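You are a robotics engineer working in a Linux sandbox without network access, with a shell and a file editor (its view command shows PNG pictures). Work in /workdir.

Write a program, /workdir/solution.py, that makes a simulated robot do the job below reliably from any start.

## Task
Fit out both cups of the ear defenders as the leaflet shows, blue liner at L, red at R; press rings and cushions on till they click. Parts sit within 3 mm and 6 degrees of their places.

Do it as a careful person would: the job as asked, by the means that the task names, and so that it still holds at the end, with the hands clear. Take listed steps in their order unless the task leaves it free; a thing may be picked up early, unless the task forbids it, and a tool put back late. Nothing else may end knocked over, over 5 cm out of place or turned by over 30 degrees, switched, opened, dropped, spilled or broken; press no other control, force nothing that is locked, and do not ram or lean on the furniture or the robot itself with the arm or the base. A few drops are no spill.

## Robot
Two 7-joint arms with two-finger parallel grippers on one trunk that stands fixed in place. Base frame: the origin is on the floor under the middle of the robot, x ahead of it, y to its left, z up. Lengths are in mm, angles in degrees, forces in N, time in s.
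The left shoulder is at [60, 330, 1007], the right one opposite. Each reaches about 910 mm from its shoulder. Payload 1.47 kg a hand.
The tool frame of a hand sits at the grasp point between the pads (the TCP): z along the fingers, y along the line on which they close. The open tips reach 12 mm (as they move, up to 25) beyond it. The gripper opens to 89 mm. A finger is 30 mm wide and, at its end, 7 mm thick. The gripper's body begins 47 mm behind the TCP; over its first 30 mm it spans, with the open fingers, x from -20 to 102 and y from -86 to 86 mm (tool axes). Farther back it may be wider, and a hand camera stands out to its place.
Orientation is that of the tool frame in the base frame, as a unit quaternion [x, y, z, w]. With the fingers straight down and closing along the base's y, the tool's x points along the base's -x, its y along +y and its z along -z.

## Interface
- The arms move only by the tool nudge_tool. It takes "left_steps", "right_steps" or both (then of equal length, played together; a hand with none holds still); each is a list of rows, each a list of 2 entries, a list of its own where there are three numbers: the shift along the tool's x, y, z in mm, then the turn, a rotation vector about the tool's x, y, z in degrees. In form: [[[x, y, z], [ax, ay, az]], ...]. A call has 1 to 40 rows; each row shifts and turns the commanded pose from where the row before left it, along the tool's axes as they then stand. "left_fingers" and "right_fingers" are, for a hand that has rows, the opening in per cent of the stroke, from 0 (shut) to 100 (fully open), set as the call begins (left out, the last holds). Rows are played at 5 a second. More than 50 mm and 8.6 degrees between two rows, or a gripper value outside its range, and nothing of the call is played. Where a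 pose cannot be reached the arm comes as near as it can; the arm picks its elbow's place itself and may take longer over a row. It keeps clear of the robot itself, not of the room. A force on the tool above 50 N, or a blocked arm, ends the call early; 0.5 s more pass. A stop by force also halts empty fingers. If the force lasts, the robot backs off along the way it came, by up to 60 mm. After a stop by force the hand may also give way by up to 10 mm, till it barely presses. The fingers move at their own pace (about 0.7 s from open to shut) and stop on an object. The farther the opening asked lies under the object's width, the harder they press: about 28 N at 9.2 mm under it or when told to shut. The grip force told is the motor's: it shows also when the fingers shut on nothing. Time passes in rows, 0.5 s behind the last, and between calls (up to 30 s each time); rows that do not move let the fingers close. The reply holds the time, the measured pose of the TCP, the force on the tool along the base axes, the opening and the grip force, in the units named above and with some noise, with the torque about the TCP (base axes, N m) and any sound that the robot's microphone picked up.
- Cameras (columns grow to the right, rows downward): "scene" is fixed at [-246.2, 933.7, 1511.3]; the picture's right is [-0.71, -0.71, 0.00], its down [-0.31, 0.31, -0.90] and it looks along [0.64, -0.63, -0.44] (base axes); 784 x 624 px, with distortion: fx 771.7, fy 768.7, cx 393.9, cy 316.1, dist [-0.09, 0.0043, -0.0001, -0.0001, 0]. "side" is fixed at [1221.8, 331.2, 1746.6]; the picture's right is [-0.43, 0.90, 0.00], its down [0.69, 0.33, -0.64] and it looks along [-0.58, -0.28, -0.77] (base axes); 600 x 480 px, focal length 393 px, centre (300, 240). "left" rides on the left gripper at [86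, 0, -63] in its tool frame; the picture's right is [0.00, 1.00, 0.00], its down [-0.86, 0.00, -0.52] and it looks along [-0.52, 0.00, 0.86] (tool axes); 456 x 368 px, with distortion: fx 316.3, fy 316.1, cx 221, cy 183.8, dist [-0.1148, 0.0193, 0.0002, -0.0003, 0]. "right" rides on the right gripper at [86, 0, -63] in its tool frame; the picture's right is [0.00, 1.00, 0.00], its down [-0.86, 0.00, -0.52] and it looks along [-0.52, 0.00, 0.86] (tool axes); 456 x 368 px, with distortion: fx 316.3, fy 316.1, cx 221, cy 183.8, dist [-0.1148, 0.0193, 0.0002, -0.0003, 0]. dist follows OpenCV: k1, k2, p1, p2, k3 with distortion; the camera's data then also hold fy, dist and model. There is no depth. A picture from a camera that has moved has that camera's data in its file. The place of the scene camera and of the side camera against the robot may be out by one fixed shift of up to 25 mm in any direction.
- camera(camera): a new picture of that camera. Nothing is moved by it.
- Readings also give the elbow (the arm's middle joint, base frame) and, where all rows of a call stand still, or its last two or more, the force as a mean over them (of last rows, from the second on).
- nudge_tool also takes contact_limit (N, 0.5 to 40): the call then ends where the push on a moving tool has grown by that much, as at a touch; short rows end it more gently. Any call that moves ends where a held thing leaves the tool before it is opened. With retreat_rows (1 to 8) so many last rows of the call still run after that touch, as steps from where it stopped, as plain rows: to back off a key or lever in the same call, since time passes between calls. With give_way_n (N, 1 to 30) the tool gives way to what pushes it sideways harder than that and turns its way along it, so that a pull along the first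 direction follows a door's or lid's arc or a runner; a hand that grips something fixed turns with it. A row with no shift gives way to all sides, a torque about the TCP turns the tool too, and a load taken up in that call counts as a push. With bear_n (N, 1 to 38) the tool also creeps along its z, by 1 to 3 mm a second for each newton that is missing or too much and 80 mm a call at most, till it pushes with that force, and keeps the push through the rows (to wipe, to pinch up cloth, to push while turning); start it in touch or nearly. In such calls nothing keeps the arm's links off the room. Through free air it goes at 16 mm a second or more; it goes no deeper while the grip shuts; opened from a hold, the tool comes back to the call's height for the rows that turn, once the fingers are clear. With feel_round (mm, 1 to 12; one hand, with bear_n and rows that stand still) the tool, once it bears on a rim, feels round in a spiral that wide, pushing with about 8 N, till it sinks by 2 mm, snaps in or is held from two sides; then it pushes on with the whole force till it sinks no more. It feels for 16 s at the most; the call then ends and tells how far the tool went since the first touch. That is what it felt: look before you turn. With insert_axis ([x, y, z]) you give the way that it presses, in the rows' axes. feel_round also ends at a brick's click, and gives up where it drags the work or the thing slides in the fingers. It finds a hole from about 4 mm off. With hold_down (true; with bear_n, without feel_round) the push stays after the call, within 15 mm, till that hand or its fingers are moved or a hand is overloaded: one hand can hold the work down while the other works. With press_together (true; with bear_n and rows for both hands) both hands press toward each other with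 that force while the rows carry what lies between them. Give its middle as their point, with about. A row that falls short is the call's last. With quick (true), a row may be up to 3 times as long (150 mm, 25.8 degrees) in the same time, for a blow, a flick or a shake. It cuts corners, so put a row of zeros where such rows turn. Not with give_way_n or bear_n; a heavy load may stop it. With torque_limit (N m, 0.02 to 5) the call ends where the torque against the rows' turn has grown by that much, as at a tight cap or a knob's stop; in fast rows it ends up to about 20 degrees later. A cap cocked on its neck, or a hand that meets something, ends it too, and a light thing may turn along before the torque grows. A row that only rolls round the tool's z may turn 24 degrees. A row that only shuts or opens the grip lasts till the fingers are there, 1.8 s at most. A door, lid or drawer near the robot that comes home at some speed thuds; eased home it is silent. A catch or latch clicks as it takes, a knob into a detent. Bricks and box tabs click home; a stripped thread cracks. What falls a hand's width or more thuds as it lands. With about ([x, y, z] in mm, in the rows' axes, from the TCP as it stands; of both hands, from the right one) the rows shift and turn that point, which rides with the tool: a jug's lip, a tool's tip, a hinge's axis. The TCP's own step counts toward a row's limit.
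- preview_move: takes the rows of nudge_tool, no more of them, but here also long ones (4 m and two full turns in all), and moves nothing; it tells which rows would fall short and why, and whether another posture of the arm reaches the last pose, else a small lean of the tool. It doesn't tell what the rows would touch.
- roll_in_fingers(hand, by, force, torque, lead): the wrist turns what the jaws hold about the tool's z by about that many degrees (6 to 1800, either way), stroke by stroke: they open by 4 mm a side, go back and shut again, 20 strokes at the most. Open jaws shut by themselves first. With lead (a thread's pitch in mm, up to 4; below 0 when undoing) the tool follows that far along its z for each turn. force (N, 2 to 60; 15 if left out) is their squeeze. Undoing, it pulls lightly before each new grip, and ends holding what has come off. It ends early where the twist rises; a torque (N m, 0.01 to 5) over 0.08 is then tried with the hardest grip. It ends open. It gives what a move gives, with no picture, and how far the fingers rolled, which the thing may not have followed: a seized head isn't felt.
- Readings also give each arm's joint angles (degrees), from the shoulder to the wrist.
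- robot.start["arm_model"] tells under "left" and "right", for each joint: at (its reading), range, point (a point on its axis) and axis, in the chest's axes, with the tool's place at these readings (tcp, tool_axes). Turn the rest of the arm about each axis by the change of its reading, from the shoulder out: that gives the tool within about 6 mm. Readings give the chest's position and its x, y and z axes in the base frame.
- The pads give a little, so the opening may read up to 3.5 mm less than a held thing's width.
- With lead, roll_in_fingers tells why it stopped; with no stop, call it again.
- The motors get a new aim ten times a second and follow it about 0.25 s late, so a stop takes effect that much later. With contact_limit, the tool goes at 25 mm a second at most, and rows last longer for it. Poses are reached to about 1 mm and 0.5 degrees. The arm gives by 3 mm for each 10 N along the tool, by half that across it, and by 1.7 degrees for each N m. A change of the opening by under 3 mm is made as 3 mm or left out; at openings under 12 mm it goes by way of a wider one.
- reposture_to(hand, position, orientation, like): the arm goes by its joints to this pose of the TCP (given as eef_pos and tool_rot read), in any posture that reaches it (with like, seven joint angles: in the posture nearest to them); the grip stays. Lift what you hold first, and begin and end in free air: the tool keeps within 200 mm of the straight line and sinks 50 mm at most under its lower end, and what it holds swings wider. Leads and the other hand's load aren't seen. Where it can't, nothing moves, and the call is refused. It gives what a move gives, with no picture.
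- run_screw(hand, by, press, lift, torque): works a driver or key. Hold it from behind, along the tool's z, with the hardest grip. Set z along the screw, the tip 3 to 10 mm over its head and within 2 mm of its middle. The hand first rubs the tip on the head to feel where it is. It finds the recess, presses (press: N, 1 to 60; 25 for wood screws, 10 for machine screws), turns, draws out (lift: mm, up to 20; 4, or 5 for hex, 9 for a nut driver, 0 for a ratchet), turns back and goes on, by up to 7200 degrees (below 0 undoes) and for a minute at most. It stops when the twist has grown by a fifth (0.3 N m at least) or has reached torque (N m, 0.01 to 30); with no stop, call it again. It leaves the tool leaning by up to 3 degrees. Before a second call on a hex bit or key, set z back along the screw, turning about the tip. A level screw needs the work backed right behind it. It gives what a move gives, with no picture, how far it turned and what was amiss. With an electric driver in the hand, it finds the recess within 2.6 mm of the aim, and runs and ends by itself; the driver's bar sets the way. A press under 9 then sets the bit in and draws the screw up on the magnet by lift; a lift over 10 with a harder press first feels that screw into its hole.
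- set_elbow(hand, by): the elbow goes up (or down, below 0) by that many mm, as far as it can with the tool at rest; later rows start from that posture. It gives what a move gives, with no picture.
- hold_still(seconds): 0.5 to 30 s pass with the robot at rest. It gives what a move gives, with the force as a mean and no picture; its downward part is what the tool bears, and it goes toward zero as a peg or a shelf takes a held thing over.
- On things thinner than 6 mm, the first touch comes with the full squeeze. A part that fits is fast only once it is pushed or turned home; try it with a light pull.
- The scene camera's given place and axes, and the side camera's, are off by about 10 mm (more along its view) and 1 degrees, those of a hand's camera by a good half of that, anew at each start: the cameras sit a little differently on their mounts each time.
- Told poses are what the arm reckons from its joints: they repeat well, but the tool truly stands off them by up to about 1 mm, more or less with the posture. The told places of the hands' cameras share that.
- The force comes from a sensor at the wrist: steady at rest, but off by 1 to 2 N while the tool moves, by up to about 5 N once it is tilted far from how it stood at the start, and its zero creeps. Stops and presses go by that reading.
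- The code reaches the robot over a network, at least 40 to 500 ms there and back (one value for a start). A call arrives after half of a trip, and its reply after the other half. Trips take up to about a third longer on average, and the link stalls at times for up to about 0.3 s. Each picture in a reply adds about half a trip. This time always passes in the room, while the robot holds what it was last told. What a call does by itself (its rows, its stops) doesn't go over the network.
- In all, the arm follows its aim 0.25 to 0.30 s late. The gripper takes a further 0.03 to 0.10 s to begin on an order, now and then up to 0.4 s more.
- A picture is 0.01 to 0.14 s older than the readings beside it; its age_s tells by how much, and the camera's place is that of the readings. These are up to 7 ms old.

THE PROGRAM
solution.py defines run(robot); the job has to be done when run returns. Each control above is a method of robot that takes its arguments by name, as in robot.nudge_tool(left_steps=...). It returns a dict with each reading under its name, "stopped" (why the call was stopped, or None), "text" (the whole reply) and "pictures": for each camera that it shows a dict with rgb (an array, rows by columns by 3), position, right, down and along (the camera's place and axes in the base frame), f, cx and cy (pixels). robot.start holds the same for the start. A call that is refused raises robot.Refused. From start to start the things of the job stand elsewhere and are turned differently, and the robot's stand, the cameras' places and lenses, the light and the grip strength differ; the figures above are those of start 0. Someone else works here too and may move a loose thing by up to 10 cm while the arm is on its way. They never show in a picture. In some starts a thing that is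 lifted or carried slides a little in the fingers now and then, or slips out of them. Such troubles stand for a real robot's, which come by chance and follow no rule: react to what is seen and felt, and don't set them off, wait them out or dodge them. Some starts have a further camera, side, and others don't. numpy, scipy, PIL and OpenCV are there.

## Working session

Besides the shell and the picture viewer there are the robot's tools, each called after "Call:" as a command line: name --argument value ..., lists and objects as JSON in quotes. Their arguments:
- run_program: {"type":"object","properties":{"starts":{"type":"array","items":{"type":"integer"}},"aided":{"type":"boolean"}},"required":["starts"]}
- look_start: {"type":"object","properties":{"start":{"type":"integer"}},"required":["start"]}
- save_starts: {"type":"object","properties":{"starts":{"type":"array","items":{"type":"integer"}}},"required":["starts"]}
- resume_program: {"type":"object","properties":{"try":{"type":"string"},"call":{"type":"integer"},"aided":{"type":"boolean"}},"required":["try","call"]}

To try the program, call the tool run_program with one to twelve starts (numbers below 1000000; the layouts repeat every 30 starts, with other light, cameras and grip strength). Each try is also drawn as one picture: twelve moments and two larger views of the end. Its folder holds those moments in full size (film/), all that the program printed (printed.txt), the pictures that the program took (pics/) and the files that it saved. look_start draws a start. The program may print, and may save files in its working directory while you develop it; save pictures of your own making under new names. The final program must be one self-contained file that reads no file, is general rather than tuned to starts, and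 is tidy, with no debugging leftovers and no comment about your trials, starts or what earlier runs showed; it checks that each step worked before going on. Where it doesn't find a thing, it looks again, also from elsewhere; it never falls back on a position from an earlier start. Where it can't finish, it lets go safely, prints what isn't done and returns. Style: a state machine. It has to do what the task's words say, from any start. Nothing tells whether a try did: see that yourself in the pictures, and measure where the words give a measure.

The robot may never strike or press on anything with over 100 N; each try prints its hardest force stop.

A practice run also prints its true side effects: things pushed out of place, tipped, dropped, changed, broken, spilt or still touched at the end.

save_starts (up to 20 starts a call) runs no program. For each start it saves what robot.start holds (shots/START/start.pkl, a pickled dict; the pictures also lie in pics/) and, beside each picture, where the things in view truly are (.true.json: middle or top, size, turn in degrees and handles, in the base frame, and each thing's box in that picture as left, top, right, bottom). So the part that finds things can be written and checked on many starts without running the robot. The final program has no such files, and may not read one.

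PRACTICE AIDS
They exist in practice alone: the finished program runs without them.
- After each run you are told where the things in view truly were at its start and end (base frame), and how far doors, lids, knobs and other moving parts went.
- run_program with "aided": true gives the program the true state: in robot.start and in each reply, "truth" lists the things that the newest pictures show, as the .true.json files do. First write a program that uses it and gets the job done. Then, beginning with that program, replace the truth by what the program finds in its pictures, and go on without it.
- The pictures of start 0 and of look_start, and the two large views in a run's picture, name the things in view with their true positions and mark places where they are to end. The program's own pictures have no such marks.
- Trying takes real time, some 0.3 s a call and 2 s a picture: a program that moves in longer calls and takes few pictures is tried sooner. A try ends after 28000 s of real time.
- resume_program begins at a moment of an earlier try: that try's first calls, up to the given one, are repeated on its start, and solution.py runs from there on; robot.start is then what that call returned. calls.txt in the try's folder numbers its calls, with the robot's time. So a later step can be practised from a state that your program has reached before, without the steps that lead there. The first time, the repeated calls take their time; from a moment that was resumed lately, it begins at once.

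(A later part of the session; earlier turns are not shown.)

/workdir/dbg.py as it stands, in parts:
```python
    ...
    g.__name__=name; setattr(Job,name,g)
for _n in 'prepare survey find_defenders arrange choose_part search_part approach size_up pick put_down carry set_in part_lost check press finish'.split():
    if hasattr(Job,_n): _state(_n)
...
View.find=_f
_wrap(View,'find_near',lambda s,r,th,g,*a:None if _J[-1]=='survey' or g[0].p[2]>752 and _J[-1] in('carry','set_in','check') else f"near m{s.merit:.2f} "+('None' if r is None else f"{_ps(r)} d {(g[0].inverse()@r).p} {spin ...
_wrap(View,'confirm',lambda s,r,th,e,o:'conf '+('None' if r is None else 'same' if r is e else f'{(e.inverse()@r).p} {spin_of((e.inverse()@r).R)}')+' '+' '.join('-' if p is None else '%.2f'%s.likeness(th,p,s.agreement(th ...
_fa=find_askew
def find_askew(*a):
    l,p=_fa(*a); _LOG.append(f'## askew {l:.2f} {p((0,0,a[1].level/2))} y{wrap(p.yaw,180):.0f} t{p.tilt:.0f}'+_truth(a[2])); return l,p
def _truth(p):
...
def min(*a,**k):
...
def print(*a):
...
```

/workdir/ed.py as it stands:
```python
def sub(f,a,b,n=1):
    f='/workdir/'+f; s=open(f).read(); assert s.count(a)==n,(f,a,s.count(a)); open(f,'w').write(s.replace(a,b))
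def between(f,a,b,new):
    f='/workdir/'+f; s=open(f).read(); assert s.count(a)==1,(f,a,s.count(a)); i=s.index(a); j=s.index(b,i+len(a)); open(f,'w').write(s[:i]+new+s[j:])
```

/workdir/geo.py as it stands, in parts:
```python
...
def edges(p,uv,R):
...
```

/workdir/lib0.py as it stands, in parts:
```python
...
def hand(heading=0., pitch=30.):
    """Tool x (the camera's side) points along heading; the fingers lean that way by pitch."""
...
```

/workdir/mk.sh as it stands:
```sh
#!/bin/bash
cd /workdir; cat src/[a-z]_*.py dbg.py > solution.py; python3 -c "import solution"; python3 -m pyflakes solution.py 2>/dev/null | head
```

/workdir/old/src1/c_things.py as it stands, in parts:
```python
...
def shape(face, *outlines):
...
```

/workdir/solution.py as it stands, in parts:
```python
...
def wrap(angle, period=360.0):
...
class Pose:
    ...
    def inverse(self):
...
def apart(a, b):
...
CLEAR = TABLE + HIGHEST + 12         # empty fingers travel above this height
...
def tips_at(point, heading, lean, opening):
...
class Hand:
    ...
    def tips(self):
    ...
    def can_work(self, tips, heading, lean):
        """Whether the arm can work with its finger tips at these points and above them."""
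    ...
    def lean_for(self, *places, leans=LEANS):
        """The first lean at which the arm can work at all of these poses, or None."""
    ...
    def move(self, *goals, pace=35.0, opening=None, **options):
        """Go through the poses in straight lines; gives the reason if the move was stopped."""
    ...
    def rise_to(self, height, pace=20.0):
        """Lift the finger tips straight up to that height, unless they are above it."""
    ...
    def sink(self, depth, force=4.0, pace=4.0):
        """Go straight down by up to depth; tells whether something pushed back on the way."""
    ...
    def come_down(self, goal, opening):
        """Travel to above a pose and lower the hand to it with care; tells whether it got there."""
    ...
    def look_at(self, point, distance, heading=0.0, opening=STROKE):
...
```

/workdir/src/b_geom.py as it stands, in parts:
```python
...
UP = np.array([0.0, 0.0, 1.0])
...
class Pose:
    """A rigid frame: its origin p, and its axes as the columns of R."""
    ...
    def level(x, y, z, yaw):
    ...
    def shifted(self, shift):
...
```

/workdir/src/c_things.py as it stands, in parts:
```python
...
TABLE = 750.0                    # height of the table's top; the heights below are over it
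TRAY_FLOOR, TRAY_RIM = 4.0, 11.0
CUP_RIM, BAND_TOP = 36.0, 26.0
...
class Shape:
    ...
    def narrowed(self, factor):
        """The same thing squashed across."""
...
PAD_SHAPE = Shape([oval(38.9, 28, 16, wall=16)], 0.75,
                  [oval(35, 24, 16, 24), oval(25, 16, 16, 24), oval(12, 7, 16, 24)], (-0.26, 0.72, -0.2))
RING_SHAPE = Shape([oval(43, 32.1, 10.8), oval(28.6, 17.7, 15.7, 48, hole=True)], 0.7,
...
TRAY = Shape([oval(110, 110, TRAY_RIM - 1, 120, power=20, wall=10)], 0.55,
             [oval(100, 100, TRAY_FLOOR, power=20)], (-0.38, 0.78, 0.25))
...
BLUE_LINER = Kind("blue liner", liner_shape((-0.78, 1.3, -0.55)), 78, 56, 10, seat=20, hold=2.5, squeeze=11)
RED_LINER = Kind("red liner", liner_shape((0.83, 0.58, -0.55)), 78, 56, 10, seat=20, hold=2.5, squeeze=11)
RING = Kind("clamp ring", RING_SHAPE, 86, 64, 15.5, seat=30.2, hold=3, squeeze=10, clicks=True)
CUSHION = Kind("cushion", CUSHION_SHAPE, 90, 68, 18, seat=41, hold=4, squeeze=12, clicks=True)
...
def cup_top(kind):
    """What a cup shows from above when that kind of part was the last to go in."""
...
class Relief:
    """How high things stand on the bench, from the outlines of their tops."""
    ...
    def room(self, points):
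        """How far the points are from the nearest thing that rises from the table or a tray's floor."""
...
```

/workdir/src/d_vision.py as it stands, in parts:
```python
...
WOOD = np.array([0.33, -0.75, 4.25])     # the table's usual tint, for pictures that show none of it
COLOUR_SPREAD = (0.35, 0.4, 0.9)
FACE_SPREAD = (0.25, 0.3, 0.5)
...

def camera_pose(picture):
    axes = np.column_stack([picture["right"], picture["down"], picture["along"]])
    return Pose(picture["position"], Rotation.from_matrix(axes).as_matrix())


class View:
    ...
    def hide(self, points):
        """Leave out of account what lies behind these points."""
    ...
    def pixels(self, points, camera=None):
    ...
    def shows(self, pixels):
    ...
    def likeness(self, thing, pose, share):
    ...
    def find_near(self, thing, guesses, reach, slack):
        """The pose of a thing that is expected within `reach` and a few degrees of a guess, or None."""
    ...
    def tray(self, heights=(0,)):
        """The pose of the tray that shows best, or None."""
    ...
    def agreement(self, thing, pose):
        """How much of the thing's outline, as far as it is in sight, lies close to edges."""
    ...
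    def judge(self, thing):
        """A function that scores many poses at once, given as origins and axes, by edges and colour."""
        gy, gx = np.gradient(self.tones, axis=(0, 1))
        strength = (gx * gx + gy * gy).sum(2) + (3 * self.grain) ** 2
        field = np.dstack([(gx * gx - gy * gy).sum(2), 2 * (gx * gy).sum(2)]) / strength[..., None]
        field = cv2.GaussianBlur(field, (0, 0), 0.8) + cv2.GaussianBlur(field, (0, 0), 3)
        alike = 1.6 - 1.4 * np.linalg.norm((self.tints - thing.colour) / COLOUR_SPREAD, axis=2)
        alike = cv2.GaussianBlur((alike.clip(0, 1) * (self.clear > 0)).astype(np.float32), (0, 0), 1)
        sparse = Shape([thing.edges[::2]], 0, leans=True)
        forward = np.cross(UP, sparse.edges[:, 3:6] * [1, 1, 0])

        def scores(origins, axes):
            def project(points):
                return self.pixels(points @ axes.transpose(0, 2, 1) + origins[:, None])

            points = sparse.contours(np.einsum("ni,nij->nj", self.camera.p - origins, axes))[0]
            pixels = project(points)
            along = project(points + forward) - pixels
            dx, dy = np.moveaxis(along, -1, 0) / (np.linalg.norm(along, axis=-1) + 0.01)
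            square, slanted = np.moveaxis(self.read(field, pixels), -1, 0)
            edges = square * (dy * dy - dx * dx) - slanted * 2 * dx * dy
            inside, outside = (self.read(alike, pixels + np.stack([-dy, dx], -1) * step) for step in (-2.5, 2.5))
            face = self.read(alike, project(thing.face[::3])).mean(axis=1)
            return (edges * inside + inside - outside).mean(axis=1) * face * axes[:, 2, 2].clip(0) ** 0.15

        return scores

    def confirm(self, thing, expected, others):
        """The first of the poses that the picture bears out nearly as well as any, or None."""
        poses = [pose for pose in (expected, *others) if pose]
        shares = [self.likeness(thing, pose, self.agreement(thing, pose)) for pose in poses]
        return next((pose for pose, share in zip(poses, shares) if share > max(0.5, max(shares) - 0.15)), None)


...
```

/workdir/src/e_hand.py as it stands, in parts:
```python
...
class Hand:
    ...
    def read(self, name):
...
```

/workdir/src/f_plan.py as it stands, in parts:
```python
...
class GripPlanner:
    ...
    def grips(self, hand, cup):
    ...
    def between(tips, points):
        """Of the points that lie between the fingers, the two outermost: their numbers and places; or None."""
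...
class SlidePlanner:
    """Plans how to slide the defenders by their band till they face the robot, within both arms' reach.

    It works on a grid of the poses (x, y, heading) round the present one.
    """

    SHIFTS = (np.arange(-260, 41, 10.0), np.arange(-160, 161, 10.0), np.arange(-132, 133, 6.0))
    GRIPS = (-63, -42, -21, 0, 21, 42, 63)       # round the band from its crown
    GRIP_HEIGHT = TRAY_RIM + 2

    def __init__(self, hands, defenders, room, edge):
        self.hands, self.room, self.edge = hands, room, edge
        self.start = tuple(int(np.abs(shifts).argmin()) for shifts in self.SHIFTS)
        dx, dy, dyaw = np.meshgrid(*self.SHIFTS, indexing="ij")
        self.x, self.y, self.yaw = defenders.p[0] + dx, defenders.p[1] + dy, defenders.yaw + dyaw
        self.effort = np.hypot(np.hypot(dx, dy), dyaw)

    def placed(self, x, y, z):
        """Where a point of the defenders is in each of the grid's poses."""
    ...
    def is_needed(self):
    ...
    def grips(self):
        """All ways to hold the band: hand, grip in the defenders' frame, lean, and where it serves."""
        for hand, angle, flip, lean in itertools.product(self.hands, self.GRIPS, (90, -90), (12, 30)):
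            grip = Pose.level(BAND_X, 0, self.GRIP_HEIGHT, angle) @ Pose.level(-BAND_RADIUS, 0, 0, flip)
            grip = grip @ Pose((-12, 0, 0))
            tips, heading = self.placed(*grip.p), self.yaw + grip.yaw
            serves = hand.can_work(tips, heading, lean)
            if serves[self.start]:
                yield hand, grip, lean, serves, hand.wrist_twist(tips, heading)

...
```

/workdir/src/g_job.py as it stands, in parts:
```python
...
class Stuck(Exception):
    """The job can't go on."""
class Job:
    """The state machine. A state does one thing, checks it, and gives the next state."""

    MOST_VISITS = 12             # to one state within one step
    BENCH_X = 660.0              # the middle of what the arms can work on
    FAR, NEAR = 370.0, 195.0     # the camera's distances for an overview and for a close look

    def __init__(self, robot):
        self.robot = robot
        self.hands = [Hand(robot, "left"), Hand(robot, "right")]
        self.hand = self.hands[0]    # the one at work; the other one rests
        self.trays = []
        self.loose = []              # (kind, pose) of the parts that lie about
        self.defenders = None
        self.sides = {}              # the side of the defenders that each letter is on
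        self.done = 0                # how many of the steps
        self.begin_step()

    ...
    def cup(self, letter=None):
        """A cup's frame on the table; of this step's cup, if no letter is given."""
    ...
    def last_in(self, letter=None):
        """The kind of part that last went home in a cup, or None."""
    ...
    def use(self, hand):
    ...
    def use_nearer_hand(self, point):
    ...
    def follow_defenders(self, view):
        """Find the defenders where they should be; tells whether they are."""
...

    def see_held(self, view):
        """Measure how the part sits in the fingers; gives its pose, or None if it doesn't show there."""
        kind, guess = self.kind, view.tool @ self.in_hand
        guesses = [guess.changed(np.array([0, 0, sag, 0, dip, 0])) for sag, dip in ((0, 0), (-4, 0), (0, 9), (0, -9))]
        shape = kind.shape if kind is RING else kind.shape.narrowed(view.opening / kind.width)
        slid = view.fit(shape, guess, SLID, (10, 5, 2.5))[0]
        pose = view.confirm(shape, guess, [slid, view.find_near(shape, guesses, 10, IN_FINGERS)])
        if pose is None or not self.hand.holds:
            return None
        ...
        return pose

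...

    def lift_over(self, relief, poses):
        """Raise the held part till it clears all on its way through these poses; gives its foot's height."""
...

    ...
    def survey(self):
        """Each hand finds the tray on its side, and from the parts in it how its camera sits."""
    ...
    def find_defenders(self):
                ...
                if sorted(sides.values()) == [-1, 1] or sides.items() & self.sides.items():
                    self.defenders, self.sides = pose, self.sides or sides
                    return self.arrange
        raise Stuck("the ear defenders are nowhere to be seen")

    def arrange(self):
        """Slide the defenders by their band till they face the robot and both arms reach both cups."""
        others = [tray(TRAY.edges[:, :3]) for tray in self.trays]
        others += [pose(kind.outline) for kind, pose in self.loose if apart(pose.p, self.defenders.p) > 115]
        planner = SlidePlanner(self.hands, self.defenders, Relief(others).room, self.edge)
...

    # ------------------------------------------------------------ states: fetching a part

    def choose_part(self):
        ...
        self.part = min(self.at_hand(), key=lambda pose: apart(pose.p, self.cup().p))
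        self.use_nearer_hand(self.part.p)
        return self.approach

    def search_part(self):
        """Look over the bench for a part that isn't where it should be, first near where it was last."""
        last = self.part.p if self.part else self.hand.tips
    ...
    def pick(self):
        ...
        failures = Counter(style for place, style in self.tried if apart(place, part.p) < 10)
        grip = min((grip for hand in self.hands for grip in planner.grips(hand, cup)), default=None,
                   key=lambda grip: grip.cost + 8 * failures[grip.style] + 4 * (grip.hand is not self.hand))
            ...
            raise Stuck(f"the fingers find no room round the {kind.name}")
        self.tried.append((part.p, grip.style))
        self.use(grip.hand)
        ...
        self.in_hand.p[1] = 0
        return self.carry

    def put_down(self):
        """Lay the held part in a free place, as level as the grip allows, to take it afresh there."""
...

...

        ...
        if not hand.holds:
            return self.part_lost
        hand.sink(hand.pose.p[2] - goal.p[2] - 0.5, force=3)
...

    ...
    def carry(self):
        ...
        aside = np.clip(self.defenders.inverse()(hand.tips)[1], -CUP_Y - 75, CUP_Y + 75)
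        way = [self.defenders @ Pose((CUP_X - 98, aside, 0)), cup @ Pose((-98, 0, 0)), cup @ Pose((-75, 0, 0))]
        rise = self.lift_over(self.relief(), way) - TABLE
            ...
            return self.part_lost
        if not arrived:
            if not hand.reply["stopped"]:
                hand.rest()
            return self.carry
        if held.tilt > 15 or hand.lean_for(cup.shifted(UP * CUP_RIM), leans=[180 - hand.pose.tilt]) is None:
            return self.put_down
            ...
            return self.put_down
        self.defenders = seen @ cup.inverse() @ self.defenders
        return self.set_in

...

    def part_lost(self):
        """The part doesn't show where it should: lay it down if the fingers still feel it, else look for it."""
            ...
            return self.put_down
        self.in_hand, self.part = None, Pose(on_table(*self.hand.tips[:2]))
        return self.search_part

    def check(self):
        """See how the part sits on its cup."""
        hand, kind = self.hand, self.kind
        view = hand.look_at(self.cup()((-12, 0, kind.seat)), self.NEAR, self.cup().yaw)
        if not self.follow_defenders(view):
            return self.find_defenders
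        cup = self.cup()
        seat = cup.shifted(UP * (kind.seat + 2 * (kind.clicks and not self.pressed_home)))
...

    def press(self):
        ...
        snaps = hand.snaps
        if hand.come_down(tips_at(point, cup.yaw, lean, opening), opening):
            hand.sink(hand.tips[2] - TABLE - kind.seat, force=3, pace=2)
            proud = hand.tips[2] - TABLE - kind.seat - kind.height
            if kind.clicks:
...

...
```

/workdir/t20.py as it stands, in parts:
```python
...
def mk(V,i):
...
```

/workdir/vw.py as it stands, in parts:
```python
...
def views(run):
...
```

View /workdir/view/a.png

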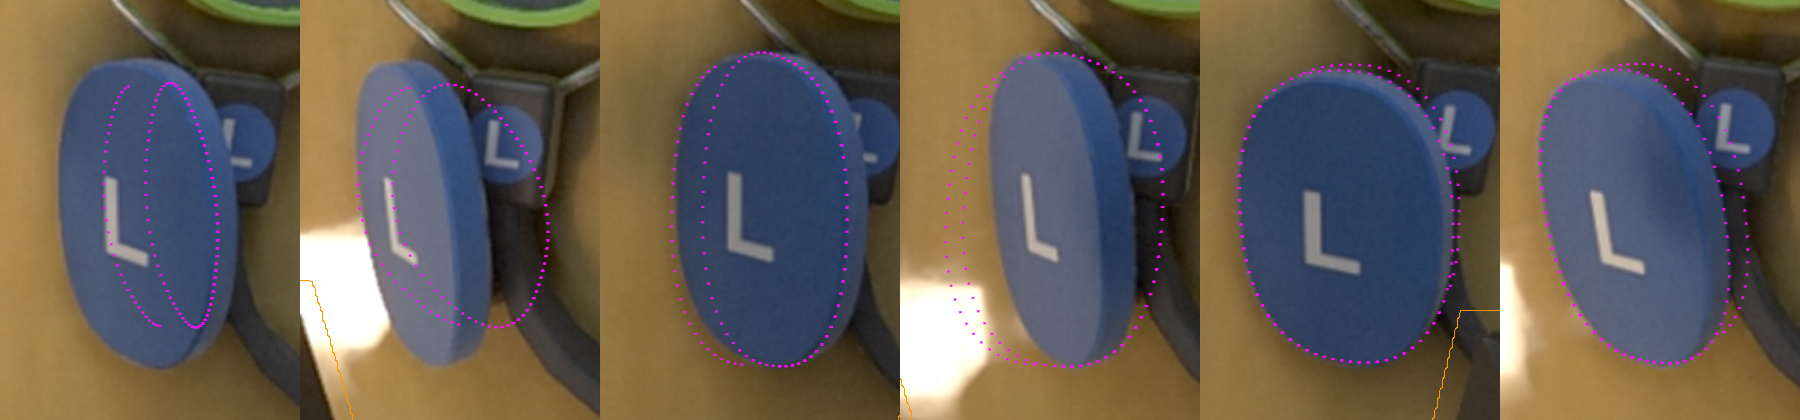

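```bash
cd /workdir && cat t17.py; cat > t23.py <<'EOF'
from t20 import *
np.set_printoptions(precision=2)
V=views('019_start49')
for i,p in ((29,(600,55,772)),(30,(595,55,772)),(42,(600,60,772)),(43,(595,58,772)),(45,(590,60,770)),(46,(590,60,770))):
    v=V[i]; u=v.pixels(np.array([p],float))[0].astype(int); print(i,u,np.median(v.tints[u[1]-25:u[1]-15,u[0]-3:u[0]+3].reshape(-1,3),0),np.median(v.rgb[u[1]-25:u[1]-15,u[0]-3:u[0]+3].reshape(-1,3),0),'tray',np.median(v.tints[20:100,5:25].reshape(-1,3),0))
EOF
python3 t23.py; grep -n askew runs/01[67]*/log.txt | cut -c1-170 | sed -E 's/\[ +/[/g; s/ +/ /g; s/runs.//; s/.log.txt//; s/## askew//' | awk '$2<0.8' | head -40
```

```text
from t16 import *
def truthof(v,pt,kind):
    T=[x for x in v.d['truth'] if x['name'][-3:]==kind.name[-3:] and apart(x['centre'],pt)<60]
    return ' '.join(f"{x['centre']} y{wrap(x['yaw']+90,180):.0f} t{x['tilt']}" for x in T)
CASES=[('016_start101',22),('016_start101',25),('016_start101',31),('016_start103',22,(693,-146)),('016_start103',29,(708,-253)),('016_start103',34,(616,-271)),('016_start103',42,(604,-264)),('016_start38',22),('016_start38',70),('016_start38',84),('016_start38',120)]
if __name__=='__main__':
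  for c in CASES:
    job,v,V=mkjob(c[0],c[1]); a,b=V[c[1]],V[c[1]+1]
    mid=sum(w.camera((0,0,195)) for w in (a,b))/2
    t=time.time(); r=[find_askew([a,b],job.kind.shape,mid,[])]
    print(c[:2],job.kind.name,'%.1fs'%(time.time()-t),' | '.join(f"{l:.2f} {p((0,0,job.kind.height/2))} y{wrap(p.yaw,180):.0f} t{p.tilt:.0f}" for l,p in r[:2]),'TRUE',truthof(a,mid,job.kind))
29 [246 204] [-0.57  1.13 -0.43] [33. 47. 77.] tray [-0.31  0.66  0.5 ]
30 [137 212] [-0.31  0.89  0.14] [ 73.  78. 100.] tray [-0.32  0.68  0.56]
42 [265 186] [-0.66  1.19 -0.49] [22. 35. 62.] tray [-0.31  0.69  0.53]
43 [158 192] [-0.36  0.94  0.12] [59. 65. 86.] tray [-0.32  0.69  0.59]
45 [273 206] [-0.25  0.69  0.39] [104.5 104.  101. ] tray [-0.31  0.68  0.49]
46 [165 206] [-0.41  0.97 -0.02] [54. 64. 89.] tray [-0.32  0.67  0.54]
017_start104:92: 0.78 [703.4 40.7 784.2] y-9 t46 TRUE pad[703.0, 40.0, 784.0] y-9 t46
017_start104:359: 0.58 [611.6 -51.7 773.4] y-15 t39 TRUE iner[613.0, -51.0, 774.0] y-3 t48
017_start105:187: 0.71 [703. -63.7 777. ] y2 t26 TRUE pad[704.0, -63.0, 777.0] y2 t29
017_start105:749: 0.75 [636.3 67.9 790.6] y0 t17 TRUE hion[636.0, 69.0, 794.0] y-1 t15
017_start105:857: 0.78 [681.3 -65.3 795.4] y-1 t19 TRUE hion[681.0, -65.0, 799.0] y-1 t18
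```

```bash
cd /workdir && cat > /tmp/e2.py <<'EOF'
import sys; sys.path.insert(0,'/workdir')
from ed import *
f='src/d_vision.py'
sub(f,'''        alike = 1.6 - 1.4 * np.linalg.norm((self.tints - thing.colour) / COLOUR_SPREAD, axis=2)
        alike = cv2.GaussianBlur((alike.clip(0, 1) * (self.clear > 0)).astype(np.float32), (0, 0), 1)
''','''        plain, paled = (np.clip(1.6 - 1.4 * np.linalg.norm((self.tints - colour) / COLOUR_SPREAD, axis=2), 0, 1)
                        for colour in (thing.colour, with_sheen(thing.colour)))
        alike = cv2.GaussianBlur((np.maximum(plain, 0.8 * paled) * (self.clear > 0)).astype(np.float32), (0, 0), 1)
''')
sub(f,'''def camera_pose(picture):''','''def with_sheen(colour):
    """The colour as it shows where a lamp glances off it: greyer and lighter."""
    shift = 0.55 * np.subtract(GREY, colour[:2])
    return np.add(colour, [*shift, np.linalg.norm(shift)])


def camera_pose(picture):''')
sub(f,'''COLOUR_SPREAD =''','''GREY = (-0.21, 0.65)                     # the hue of colourless things against it
COLOUR_SPREAD =''')
EOF
python3 /tmp/e2.py; grep -B3 "askew 0.58" runs/017_start104/log.txt | grep picture;  python3 t22.py 019_start49 "[29,42,45]"; cp view/a.png view/b.png; python3 t22.py 017_start104 "[$(grep -B3 "askew 0.58" runs/017_start104/log.txt | grep picture | head -1 | awk '{print $2}')]"; python3 -c "
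import cv2,numpy as np
a=cv2.imread('view/b.png');b=cv2.imread('view/a.png')[:,:600]
cv2.imwrite('view/a.png',cv2.resize(np.hstack([a,b]),None,fx=.7,fy=.7))"
```

```text
  picture 57
  picture 58
29 0.92 [606.4  59.8 772.1] 1 51 [1.0, 0.0] 4.5s
42 0.82 [606.9  59.4 773.3] 0 50 [1.0, 0.0] 4.2s
45 0.88 [602.7  55.6 771.1] 4 40 [1.0, 0.0] 4.0s
57 0.82 [611.6 -50.9 773.7] -15 47 [1.0, 0.0] 4.3s
```

View /workdir/view/a.png

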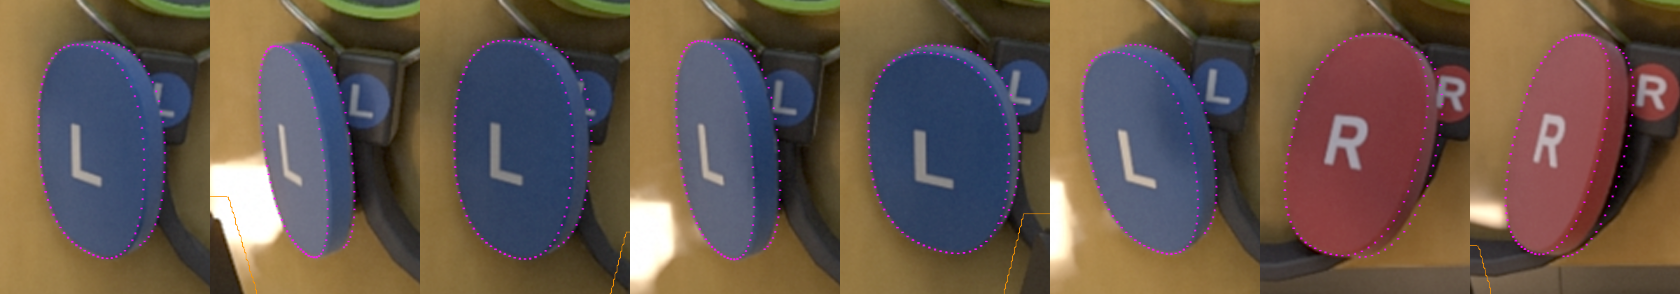

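```bash
cd /workdir && cat > t24.py <<'EOF'
from t20 import *
np.set_printoptions(precision=2)
res={}
for run in sys.argv[1:]:
    V=views(run)
    for i,v in enumerate(V[:-1]):
        st=v.d['state']
        if st not in('pick','set_in','carry','check') or 'loose' not in v.d['job']: continue
        job=mk(V,i); n=mk(V,i+1)
        if job.done>7: continue
        kind=job.kind; sh=kind.shape
        if st=='pick':
            if V[i+1].d['state']!='carry': continue
            pose=n.part
        elif st=='check':
            if n.done==job.done: continue
            n.done=job.done; pose=n.cup().shifted(UP*kind.seat)
        else:
            if V[i+1].d['state'] not in('set_in','check'): continue
            pose=v.tool@(n.in_hand or job.in_hand); sh=sh if kind is RING else sh.narrowed(v.opening/kind.width); st='held'
        px=v.pixels(pose(sh.face)); t=v.read(v.tints,px)[v.shows(px)]; m=np.median(t,0)
        res.setdefault((kind.name,st),[]).append([np.linalg.norm((m-sh.colour)/COLOUR_SPREAD),*m,np.mean(np.linalg.norm((t-m)/FACE_SPREAD,axis=1)<1),v.agreement(sh,pose)])
for k in sorted(res):
    a=np.array(res[k]); print(k,len(a),'dist',np.percentile(a[:,0],[50,90,100]),'mean',a[:,1:4].mean(0),'even',np.percentile(a[:,4],[0,10,50]),'agree',np.percentile(a[:,5],[0,10,50]))
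V=views('019_start45')
for i in (61,62):
    v=V[i]; job=mk(V,i); sh=CUSHION.shape.narrowed(v.opening/68); print(i,[round(v.agreement(sh,v.tool@j.in_hand),2) for j in (job,mk(V,62))])
V=views('019_start48')
for i in (59,69):
    v=V[i]; job=mk(V,i); sh=CUSHION.shape.narrowed(v.opening/68); print(i,v.agreement(sh,v.tool@job.in_hand))
EOF
python3 t24.py 019_start4{2,3,4,5,6,7,8,9} 017_start10{4,5} 016_start{101,103,38} 011_start{37,39,40}
```

```text
('blue liner', 'check') 11 dist [0.14 0.25 0.26] mean [-0.76  1.26 -0.57] even [0.9  0.9  0.99] agree [0.66 0.67 0.88]
('blue liner', 'held') 23 dist [0.25 0.39 0.44] mean [-0.78  1.34 -0.73] even [0.68 0.77 0.89] agree [0.96 1.   1.  ]
('blue liner', 'pick') 14 dist [0.17 0.37 0.48] mean [-0.79  1.32 -0.49] even [0.67 0.67 0.99] agree [1. 1. 1.]
('clamp ring', 'check') 20 dist [0.12 0.2  0.26] mean [-0.21  0.64  0.53] even [1. 1. 1.] agree [0.99 1.   1.  ]
('clamp ring', 'held') 41 dist [0.3  0.43 0.47] mean [-0.24  0.68  0.31] even [0.76 0.81 0.92] agree [0.87 0.9  1.  ]
('clamp ring', 'pick') 26 dist [0.2  0.31 0.39] mean [-0.21  0.62  0.51] even [0.89 0.94 1.  ] agree [0.94 0.98 1.  ]
('cushion', 'check') 10 dist [0.24 0.32 0.41] mean [-0.18  0.61 -0.78] even [0.81 0.87 0.93] agree [1. 1. 1.]
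('cushion', 'held') 41 dist [0.41 0.6  0.72] mean [-0.18  0.64 -1.21] even [0.52 0.58 0.69] agree [0.81 0.9  0.95]
('cushion', 'pick') 26 dist [0.22 0.38 0.43] mean [-0.19  0.63 -0.97] even [0.71 0.74 0.9 ] agree [0.99 0.99 1.  ]
('damper pad', 'check') 22 dist [0.32 0.44 0.49] mean [-0.28  0.69 -0.48] even [0.78 0.83 0.87] agree [0.81 0.91 0.99]
('damper pad', 'held') 48 dist [0.37 0.54 0.69] mean [-0.29  0.78 -0.48] even [0.86 0.94 0.99] agree [0.85 0.92 1.  ]
('damper pad', 'pick') 29 dist [0.3  0.56 0.62] mean [-0.31  0.81 -0.35] even [0.92 1.   1.  ] agree [0.93 0.96 0.99]
('red liner', 'check') 10 dist [0.15 0.27 0.34] mean [ 0.87  0.6  -0.6 ] even [0.92 0.95 0.99] agree [0.99 0.99 1.  ]
('red liner', 'held') 20 dist [0.32 0.48 0.58] mean [ 0.84  0.67 -0.7 ] even [0.73 0.82 0.91] agree [0.92 0.95 1.  ]
('red liner', 'pick') 12 dist [0.71 0.8  0.87] mean [ 0.82  0.72 -1.06] even [0.74 0.77 0.94] agree [1. 1. 1.]
61 [np.float64(0.76), np.float64(0.86)]
62 [np.float64(0.77), np.float64(0.77)]
59 0.9871794871794872
69 0.987012987012987
```

```bash
cd /workdir && cat > t25.py <<'EOF'
from t20 import *
np.set_printoptions(precision=2)
res={}
for run in sys.argv[1:]:
    V=views(run)
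    for i,v in enumerate(V):
        if v.d['state']!='carry' or i+3>=len(V) or V[i+1].d['state']!='set_in': continue
        job=mk(V,i); kind=job.kind; cup=job.cup()
        held=v.tool@mk(V,i+1).in_hand
        v.hide(held(kind.outline*[1.06,1.06,1]))
        s=cup_top(job.last_in()); n=v.find_near(s,[cup],12,(3,3,0,0,0,.3))
        a=v.agreement(s,cup); b=v.agreement(s,n) if n else 0
        sh=[max(v.agreement(s,cup@Pose.level(r*np.cos(t),r*np.sin(t),0,0)) for t in np.arange(0,6.2,.52)) for r in (3,5,8,15,30)]
        res.setdefault(job.done,[]).append([a,b,b-a,*sh])
for k in sorted(res):
    a=np.array(res[k]); print(k,len(a),'prior',np.percentile(a[:,0],[0,50]),'search',np.percentile(a[:,1],[0,50]),'gain max %.2f'%a[:,2].max(),'shifted max',a[:,3:].max(0))
EOF
python3 t25.py 019_start4{2,3,4,5,6,7,8,9} 017_start10{4,5}
```

```text
0 11 prior [0.86 0.98] search [1. 1.] gain max 0.14 shifted max [0.96 0.93 0.89 0.86 0.59]
1 11 prior [0.87 1.  ] search [1. 1.] gain max 0.13 shifted max [0.94 0.89 0.84 0.81 0.54]
2 10 prior [0.88 1.  ] search [1. 1.] gain max 0.12 shifted max [0.98 0.94 0.91 0.83 0.54]
3 10 prior [0.86 1.  ] search [0.87 1.  ] gain max 0.00 shifted max [0.98 0.92 0.88 0.83 0.51]
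4 10 prior [0.5  0.93] search [0.95 0.99] gain max 0.47 shifted max [1.   0.86 0.88 0.81 0.49]
5 9 prior [0.61 1.  ] search [0.98 1.  ] gain max 0.39 shifted max [0.97 0.91 0.89 0.81 0.49]
6 10 prior [0.86 0.98] search [0.9 1. ] gain max 0.06 shifted max [0.94 0.83 0.76 0.69 0.53]
7 11 prior [0.91 0.99] search [0.96 0.98] gain max 0.07 shifted max [0.92 0.84 0.76 0.69 0.6 ]
```

```bash
cd /workdir && cat > /tmp/e3.py <<'EOF'
import sys; sys.path.insert(0,'/workdir')
from ed import *
f='src/c_things.py'
sub(f,'(0.83, 0.58, -0.55)','(0.83, 0.62, -0.72)')
sub(f,'(-0.26, 0.72, -0.2)','(-0.27, 0.74, -0.27)')
f='src/d_vision.py'
sub(f,'''        shares = [self.likeness(thing, pose, self.agreement(thing, pose)) for pose in poses]
''','''        shares = [self.agreement(thing, pose) * self.likeness(thing, pose, 1.0) ** 0.5 for pose in poses]
''')
f='src/f_plan.py'
sub(f,'''            serves = hand.can_work(tips, heading, lean)
            if serves[self.start]:
''','''            serves = hand.can_work(tips, heading, lean)
            if serves[self.start] and self.room((self.defenders @ grip)(self.FINGERS)).min() > 4:
''')
sub(f,'''        self.hands, self.room, self.edge = hands, room, edge
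''','''        self.hands, self.defenders, self.room, self.edge = hands, defenders, room, edge
''')
sub(f,'''    GRIP_HEIGHT = TRAY_RIM + 2
''','''    GRIP_HEIGHT = TRAY_RIM + 2
    FINGERS = [(x, y, 0) for x in (0, 13, 26) for y in (-22, 22)]    # the places that open fingers take up
''')
f='src/g_job.py'
sub(f,'''        self.sides = {}              # the side''','''        self.measured_by = None      # the hand that last saw them from close by
        self.sides = {}              # the side''')
sub(f,'''    def see_held(self, view):''','''    def see_cup(self):
        """Measure the defenders from close over this step's cup; gives the view, or None if they have gone."""
        view = self.hand.look_at(self.cup()((-12, 0, self.kind.seat)), self.NEAR, self.cup().yaw)
        self.measured_by = self.hand
        return view if self.follow_defenders(view) else None

    def see_held(self, view):''')
sub(f,'''    def lift_over(self, relief, poses):''','''    # ------------------------------------------------------------ moving things

    def slide_planner(self, *obstacles):
        others = [tray(TRAY.edges[:, :3]) for tray in self.trays] + [pose(kind.outline) for kind, pose in self.loose]
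        return SlidePlanner(self.hands, self.defenders, Relief([*others, *obstacles]).room, self.edge)

    def slide(self, hand, grip, lean, way):
        """Take the defenders by their band and slide them through these poses."""
        self.use(hand)
        view = hand.look_at(self.defenders((-15, 0, 0)), 260, np.clip(wrap((self.defenders @ grip).yaw), -30, 30))
        if not self.follow_defenders(view):
            return
        grip = self.defenders @ grip
        if hand.come_down(tips_at(grip.p, grip.yaw, lean, 10), opening=34):
            hand.grip(0)
            if 5 < hand.opening < 16:
                hold = self.defenders.inverse() @ hand.pose
                hand.move(*(pose @ hold for pose in way), pace=20, contact_limit=12)
                slid = hand.pose @ hold.inverse()
                self.defenders = Pose.level(*slid.p[:2], TABLE, slid.yaw)
            hand.grip(30)
        hand.rise_to(CLEAR, pace=15)

    def lift_over(self, relief, poses):''')
sub(f,'''                    self.defenders, self.sides = pose, self.sides or sides
''','''                    self.defenders, self.sides, self.measured_by = pose, self.sides or sides, None
''')
between(f,'''        others = [tray(TRAY.edges[:, :3]) for tray in self.trays]
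        others +=''','''    # ------------------------------------------------------------ states: fetching a part''','''        planner = self.slide_planner()
        plan = planner.plan() if planner.is_needed() else None
        if plan is None:
            return self.check if self.on_cup else self.choose_part
        self.slide(*plan)
        return self.find_defenders

''')
sub(f,'''        self.use_nearer_hand(self.part.p)
        return self.approach
''','''        self.use_nearer_hand(self.part.p)
        if self.measured_by is not self.hand and not self.see_cup():
            return self.find_defenders
        return self.approach
''')
between(f,'''        grip = min((grip for hand in self.hands''','''        self.tried.append(''','''
        def price(grip):
            return grip.cost + 8 * failures[grip.style] + 4 * (grip.hand is not self.hand)

        grip = min((grip for hand in self.hands for grip in planner.grips(hand, cup)), key=price, default=None)
        if (grip is None or price(grip) > self.TIGHT) and self.visits["make_room"] < 3:
            return self.make_room
        if grip is None:
            raise Stuck(f"the fingers find no room round the {kind.name}")
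''')
sub(f,'''    def put_down(self):''','''    def make_room(self):
        """Slide the defenders away from a part that lies too close to them for a good grip."""
        plan = self.slide_planner(self.part(self.kind.outline)).plan()
        if plan is None:
            return self.pick
        self.slide(*plan)
        self.on_cup = False
        return self.find_defenders

    def put_down(self):''')
sub(f,'''    FAR, NEAR =''','''    TIGHT = 36.0                 # a grip that costs more than this is a poor one
    FAR, NEAR =''')
sub(f,'cup @ Pose((-75, 0, 0))]','cup @ Pose((-50, 0, 0))]')
between(f,'''        if held.tilt > 15 or hand.lean_for(''','''        self.defenders = seen @''','''        if held.tilt > 15 or hand.lean_for(cup.shifted(UP * CUP_RIM), leans=[182 - hand.pose.tilt]) is None:
            return self.recover
        view.hide(held(kind.outline * [1.06, 1.06, 1]))
        top = cup_top(self.last_in())
        seen = view.confirm(top, cup, [view.find_near(top, [cup], 12, (3, 3, 0, 0, 0, 0.3))])
        if seen is None or view.agreement(top, seen) < 0.75:
            return self.recover
''')
sub(f,'''                return self.carry
            if apart(held.p, over.p)''','''                return self.recover
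            if apart(held.p, over.p)''')
sub(f,'''            if not arrived:
                return self.carry
''','''            if not arrived:
                return self.recover
''')
between(f,'''    def part_lost(self):''','''        self.in_hand, self.part = None''','''    def recover(self):
        """Things aren't as they should be: lay the part down if the fingers still feel it, else look for it."""
        if self.in_hand and self.hand.holds:
            # It may hang lower than it did.
            self.hand.rise_to(self.hand.tips[2] + 20, pace=10)
            return self.put_down
''')
s=open('/workdir/'+f).read().replace('self.part_lost','self.recover'); open('/workdir/'+f,'w').write(s)
sub(f,'''        hand, kind = self.hand, self.kind
        view = hand.look_at(self.cup()((-12, 0, kind.seat)), self.NEAR, self.cup().yaw)
        if not self.follow_defenders(view):
            return self.find_defenders
''','''        kind, view = self.kind, self.see_cup()
        if view is None:
            return self.find_defenders
''')
sub(f,'''        if hand.come_down(tips_at(point, cup.yaw, lean, opening), opening):
            hand.sink(hand.tips[2] - TABLE - kind.seat, force=3, pace=2)
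''','''        if (hand.come_down(tips_at(point, cup.yaw, lean, opening), opening)
                and hand.sink(hand.tips[2] - TABLE - kind.seat, force=3, pace=2)):
''')
f='dbg.py'
sub(f,'set_in part_lost check','set_in recover make_room check')
sub(f,"'%.2f'%s.likeness(th,p,s.agreement(th,p))","'%.2f'%(s.likeness(th,p,1)**.5*s.agreement(th,p))")
sub(f,"g[0].p[2]>752 and _J[-1] in('carry','set_in','check')","g[0].p[2]>752 and _J[-1] in('carry','set_in','check')")
sub('s2.sh','part_lost','recover')
EOF
python3 /tmp/e3.py && ./mk.sh && python3 -m pyflakes solution.py 2>&1 | head; sed -n '/def carry/,/def check/p' src/g_job.py
```

```text
python3.13: No module named pyflakes
    def carry(self):
        """Bring the part in low, behind the cups, to where it is in one picture with its own."""
        hand, kind, cup = self.hand, self.kind, self.cup()
        aside = np.clip(self.defenders.inverse()(hand.tips)[1], -CUP_Y - 75, CUP_Y + 75)
        way = [self.defenders @ Pose((CUP_X - 98, aside, 0)), cup @ Pose((-98, 0, 0)), cup @ Pose((-50, 0, 0))]
        rise = self.lift_over(self.relief(), way) - TABLE
        arrived = hand.holds and hand.go(*(pose.shifted(UP * rise) @ self.in_hand.inverse() for pose in way), pace=25)
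        view = hand.look()
        held = self.see_held(view)
        if held is None:
            return self.recover
        if not arrived:
            if not hand.reply["stopped"]:
                hand.rest()
            return self.carry
        if held.tilt > 15 or hand.lean_for(cup.shifted(UP * CUP_RIM), leans=[182 - hand.pose.tilt]) is None:
            return self.recover
        view.hide(held(kind.outline * [1.06, 1.06, 1]))
        top = cup_top(self.last_in())
        seen = view.confirm(top, cup, [view.find_near(top, [cup], 12, (3, 3, 0, 0, 0, 0.3))])
        if seen is None or view.agreement(top, seen) < 0.75:
            return self.recover
        self.defenders = seen @ cup.inverse() @ self.defenders
        return self.set_in

    def set_in(self):
        """Line the part up over the cup, lower it into the mouth and let it go."""
        hand, kind, cup = self.hand, self.kind, self.cup()
        over = cup.shifted(UP * (self.mouth() + 4))
        for _ in range(3):
            goal = over @ self.in_hand.inverse()
            arrived = hand.go(Pose((*goal.p[:2], max(goal.p[2], hand.pose.p[2])), goal.R), goal, pace=15, within=1.2)
            view = hand.look()
            held = self.see_held(view)
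            if held is None:
                return self.recover
            view.hide(held(kind.outline * [1.06, 1.06, 1]))
            if held.tilt > 15 or view.agreement(self.looks(), self.defenders) < 0.5:
                return self.recover
            if apart(held.p, over.p) < 1.2 and abs(wrap(held.yaw - over.yaw)) < 2 and held.tilt < 4:
                break
        else:
            if not arrived:
                return self.recover
        hand.sink(min(held.p[2] - kind.seat - 1, hand.tips[2] - CUP_RIM - 0.8) - TABLE, force=3, pace=2)
        hand.grip(kind.width + 10)
        hand.rise_to(hand.tips[2] + 20, pace=7)
        self.in_hand, self.on_cup, self.presses, self.pressed_home = None, True, 0, False
        return self.check

    def recover(self):
        """Things aren't as they should be: lay the part down if the fingers still feel it, else look for it."""
        if self.in_hand and self.hand.holds:
            # It may hang lower than it did.
            self.hand.rise_to(self.hand.tips[2] + 20, pace=10)
            return self.put_down
        self.in_hand, self.part = None, Pose(on_table(*self.hand.tips[:2]))
        return self.search_part

    def check(self):
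```

```bash
cd /workdir && cat > /tmp/e4.py <<'EOF'
import sys; sys.path.insert(0,'/workdir')
from ed import *
f='src/g_job.py'
sub(f,'''        others = [tray(TRAY.edges[:, :3]) for tray in self.trays] + [pose(kind.outline) for kind, pose in self.loose]
''','''        others = [tray(TRAY.edges[:, :3]) for tray in self.trays]
        others += [pose(kind.outline) for kind, pose in self.loose
                   if all(apart(pose.p, self.cup(letter).p) > 25 for letter in self.sides)]
''')
EOF
python3 /tmp/e4.py && ./mk.sh && cat > sum.sh <<'EOF'
#!/bin/bash
# sum.sh NNN : only what was unusual in each try of that run
for d in runs/$1_start*; do r=$(basename $d); echo "=== $r el $(grep -c ELBOW $d/log.txt) maxe $(grep -oE ' e-?[0-9]+' $d/log.txt | tr -d ' e-' | sort -n | tail -1) $(grep -E '^cpu' $d/log.txt)"
awk '/^== /{st=$3} (st=="press"||st=="check") && /held thing left/{next} {print}' $d/log.txt > /tmp/l_$r.txt; mkdir -p /tmp/runs/$r; mv /tmp/l_$r.txt /tmp/runs/$r/log.txt
(cd /tmp; /workdir/s2.sh $r) | sed -E 's/^0 prepare 0 survey( p[0-9]+){12} 0 fd( p[0-9]+)+( 0 fd( p[0-9]+)+)? //' | grep -v -E '^(p[0-9]+ )?[0-9] approach p[0-9]+ [0-9] pick p[0-9]+ [0-9] carry p[0-9]+ [0-9] set_in p[0-9]+ [0-9] check p[0-9]+ [0-9] press [0-9] check p[0-9]+ \| >> The|^8 finish' | sed -E 's/; the commanded.*//; s/the held thing left the tool/LEFT/' | cut -c1-250
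grep -E "passed its limit|blocked|leant" $d/log.txt | cut -c1-60 | head -3
done
EOF
chmod +x sum.sh; ./sum.sh 019 | head -20
```

```text
=== 019_start42 el 0 maxe 387 cpu 51
4 approach p39 4 pick p40 4 carry p41 | near m-1.00 None
4 put_down | free place [591 210 750]
4 fd p42 4 approach p43 4 pick p44 4 carry p45 4 set_in p46 4 check p47 4 press 4 check p48 | >> The clamp ring HOME
=== 019_start43 el 2 maxe 391 cpu 45
=== 019_start44 el 3 maxe 391 cpu 44
=== 019_start45 el 2 maxe 377 cpu 62
0 fd p16 0 approach p17 0 pick p18 0 carry p19 0 set_in p20 0 check p21 0 press 0 check p22 | >> The damper pad HOME
7 approach p59 7 pick p60 7 carry p61 7 set_in p62 7 part_lost 7 put_down | free place [711 -183 754]
STOP 6: LEFT
7 part_lost 7 search_part p63 p64 p65 | askew 0.93 [710 -124 798] y4 t1
7 pick 7 carry p66 | near m-1.00 None
7 put_down | free place [664 -218 754]
7 fd p67 p68 7 fd p69 7 approach p70 7 pick p71 7 carry p72 7 set_in p73 7 check p74 7 press 7 check p75 | >> The cushion HOME
=== 019_start46 el 1 maxe 362 cpu 48
0 approach p15 0 pick p16 0 carry | STOP 4: LEFT
p17 0 part_lost 0 search_part p18 0 approach p19 0 pick p20 0 carry p21 0 set_in p22 0 check p23 0 press 0 check p24 | >> The damper pad HOME
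4 approach p43 4 pick p44 4 carry p45 4 set_in p46 4 check p47 4 press 4 check p48 4 press | STOP 12: the arm was blocked
4 check p49 | >> The clamp ring HOME
  331 r n12  be31 [708.1  55.9 794.1] y-6 l21 op47.5 g1.3 F[
```

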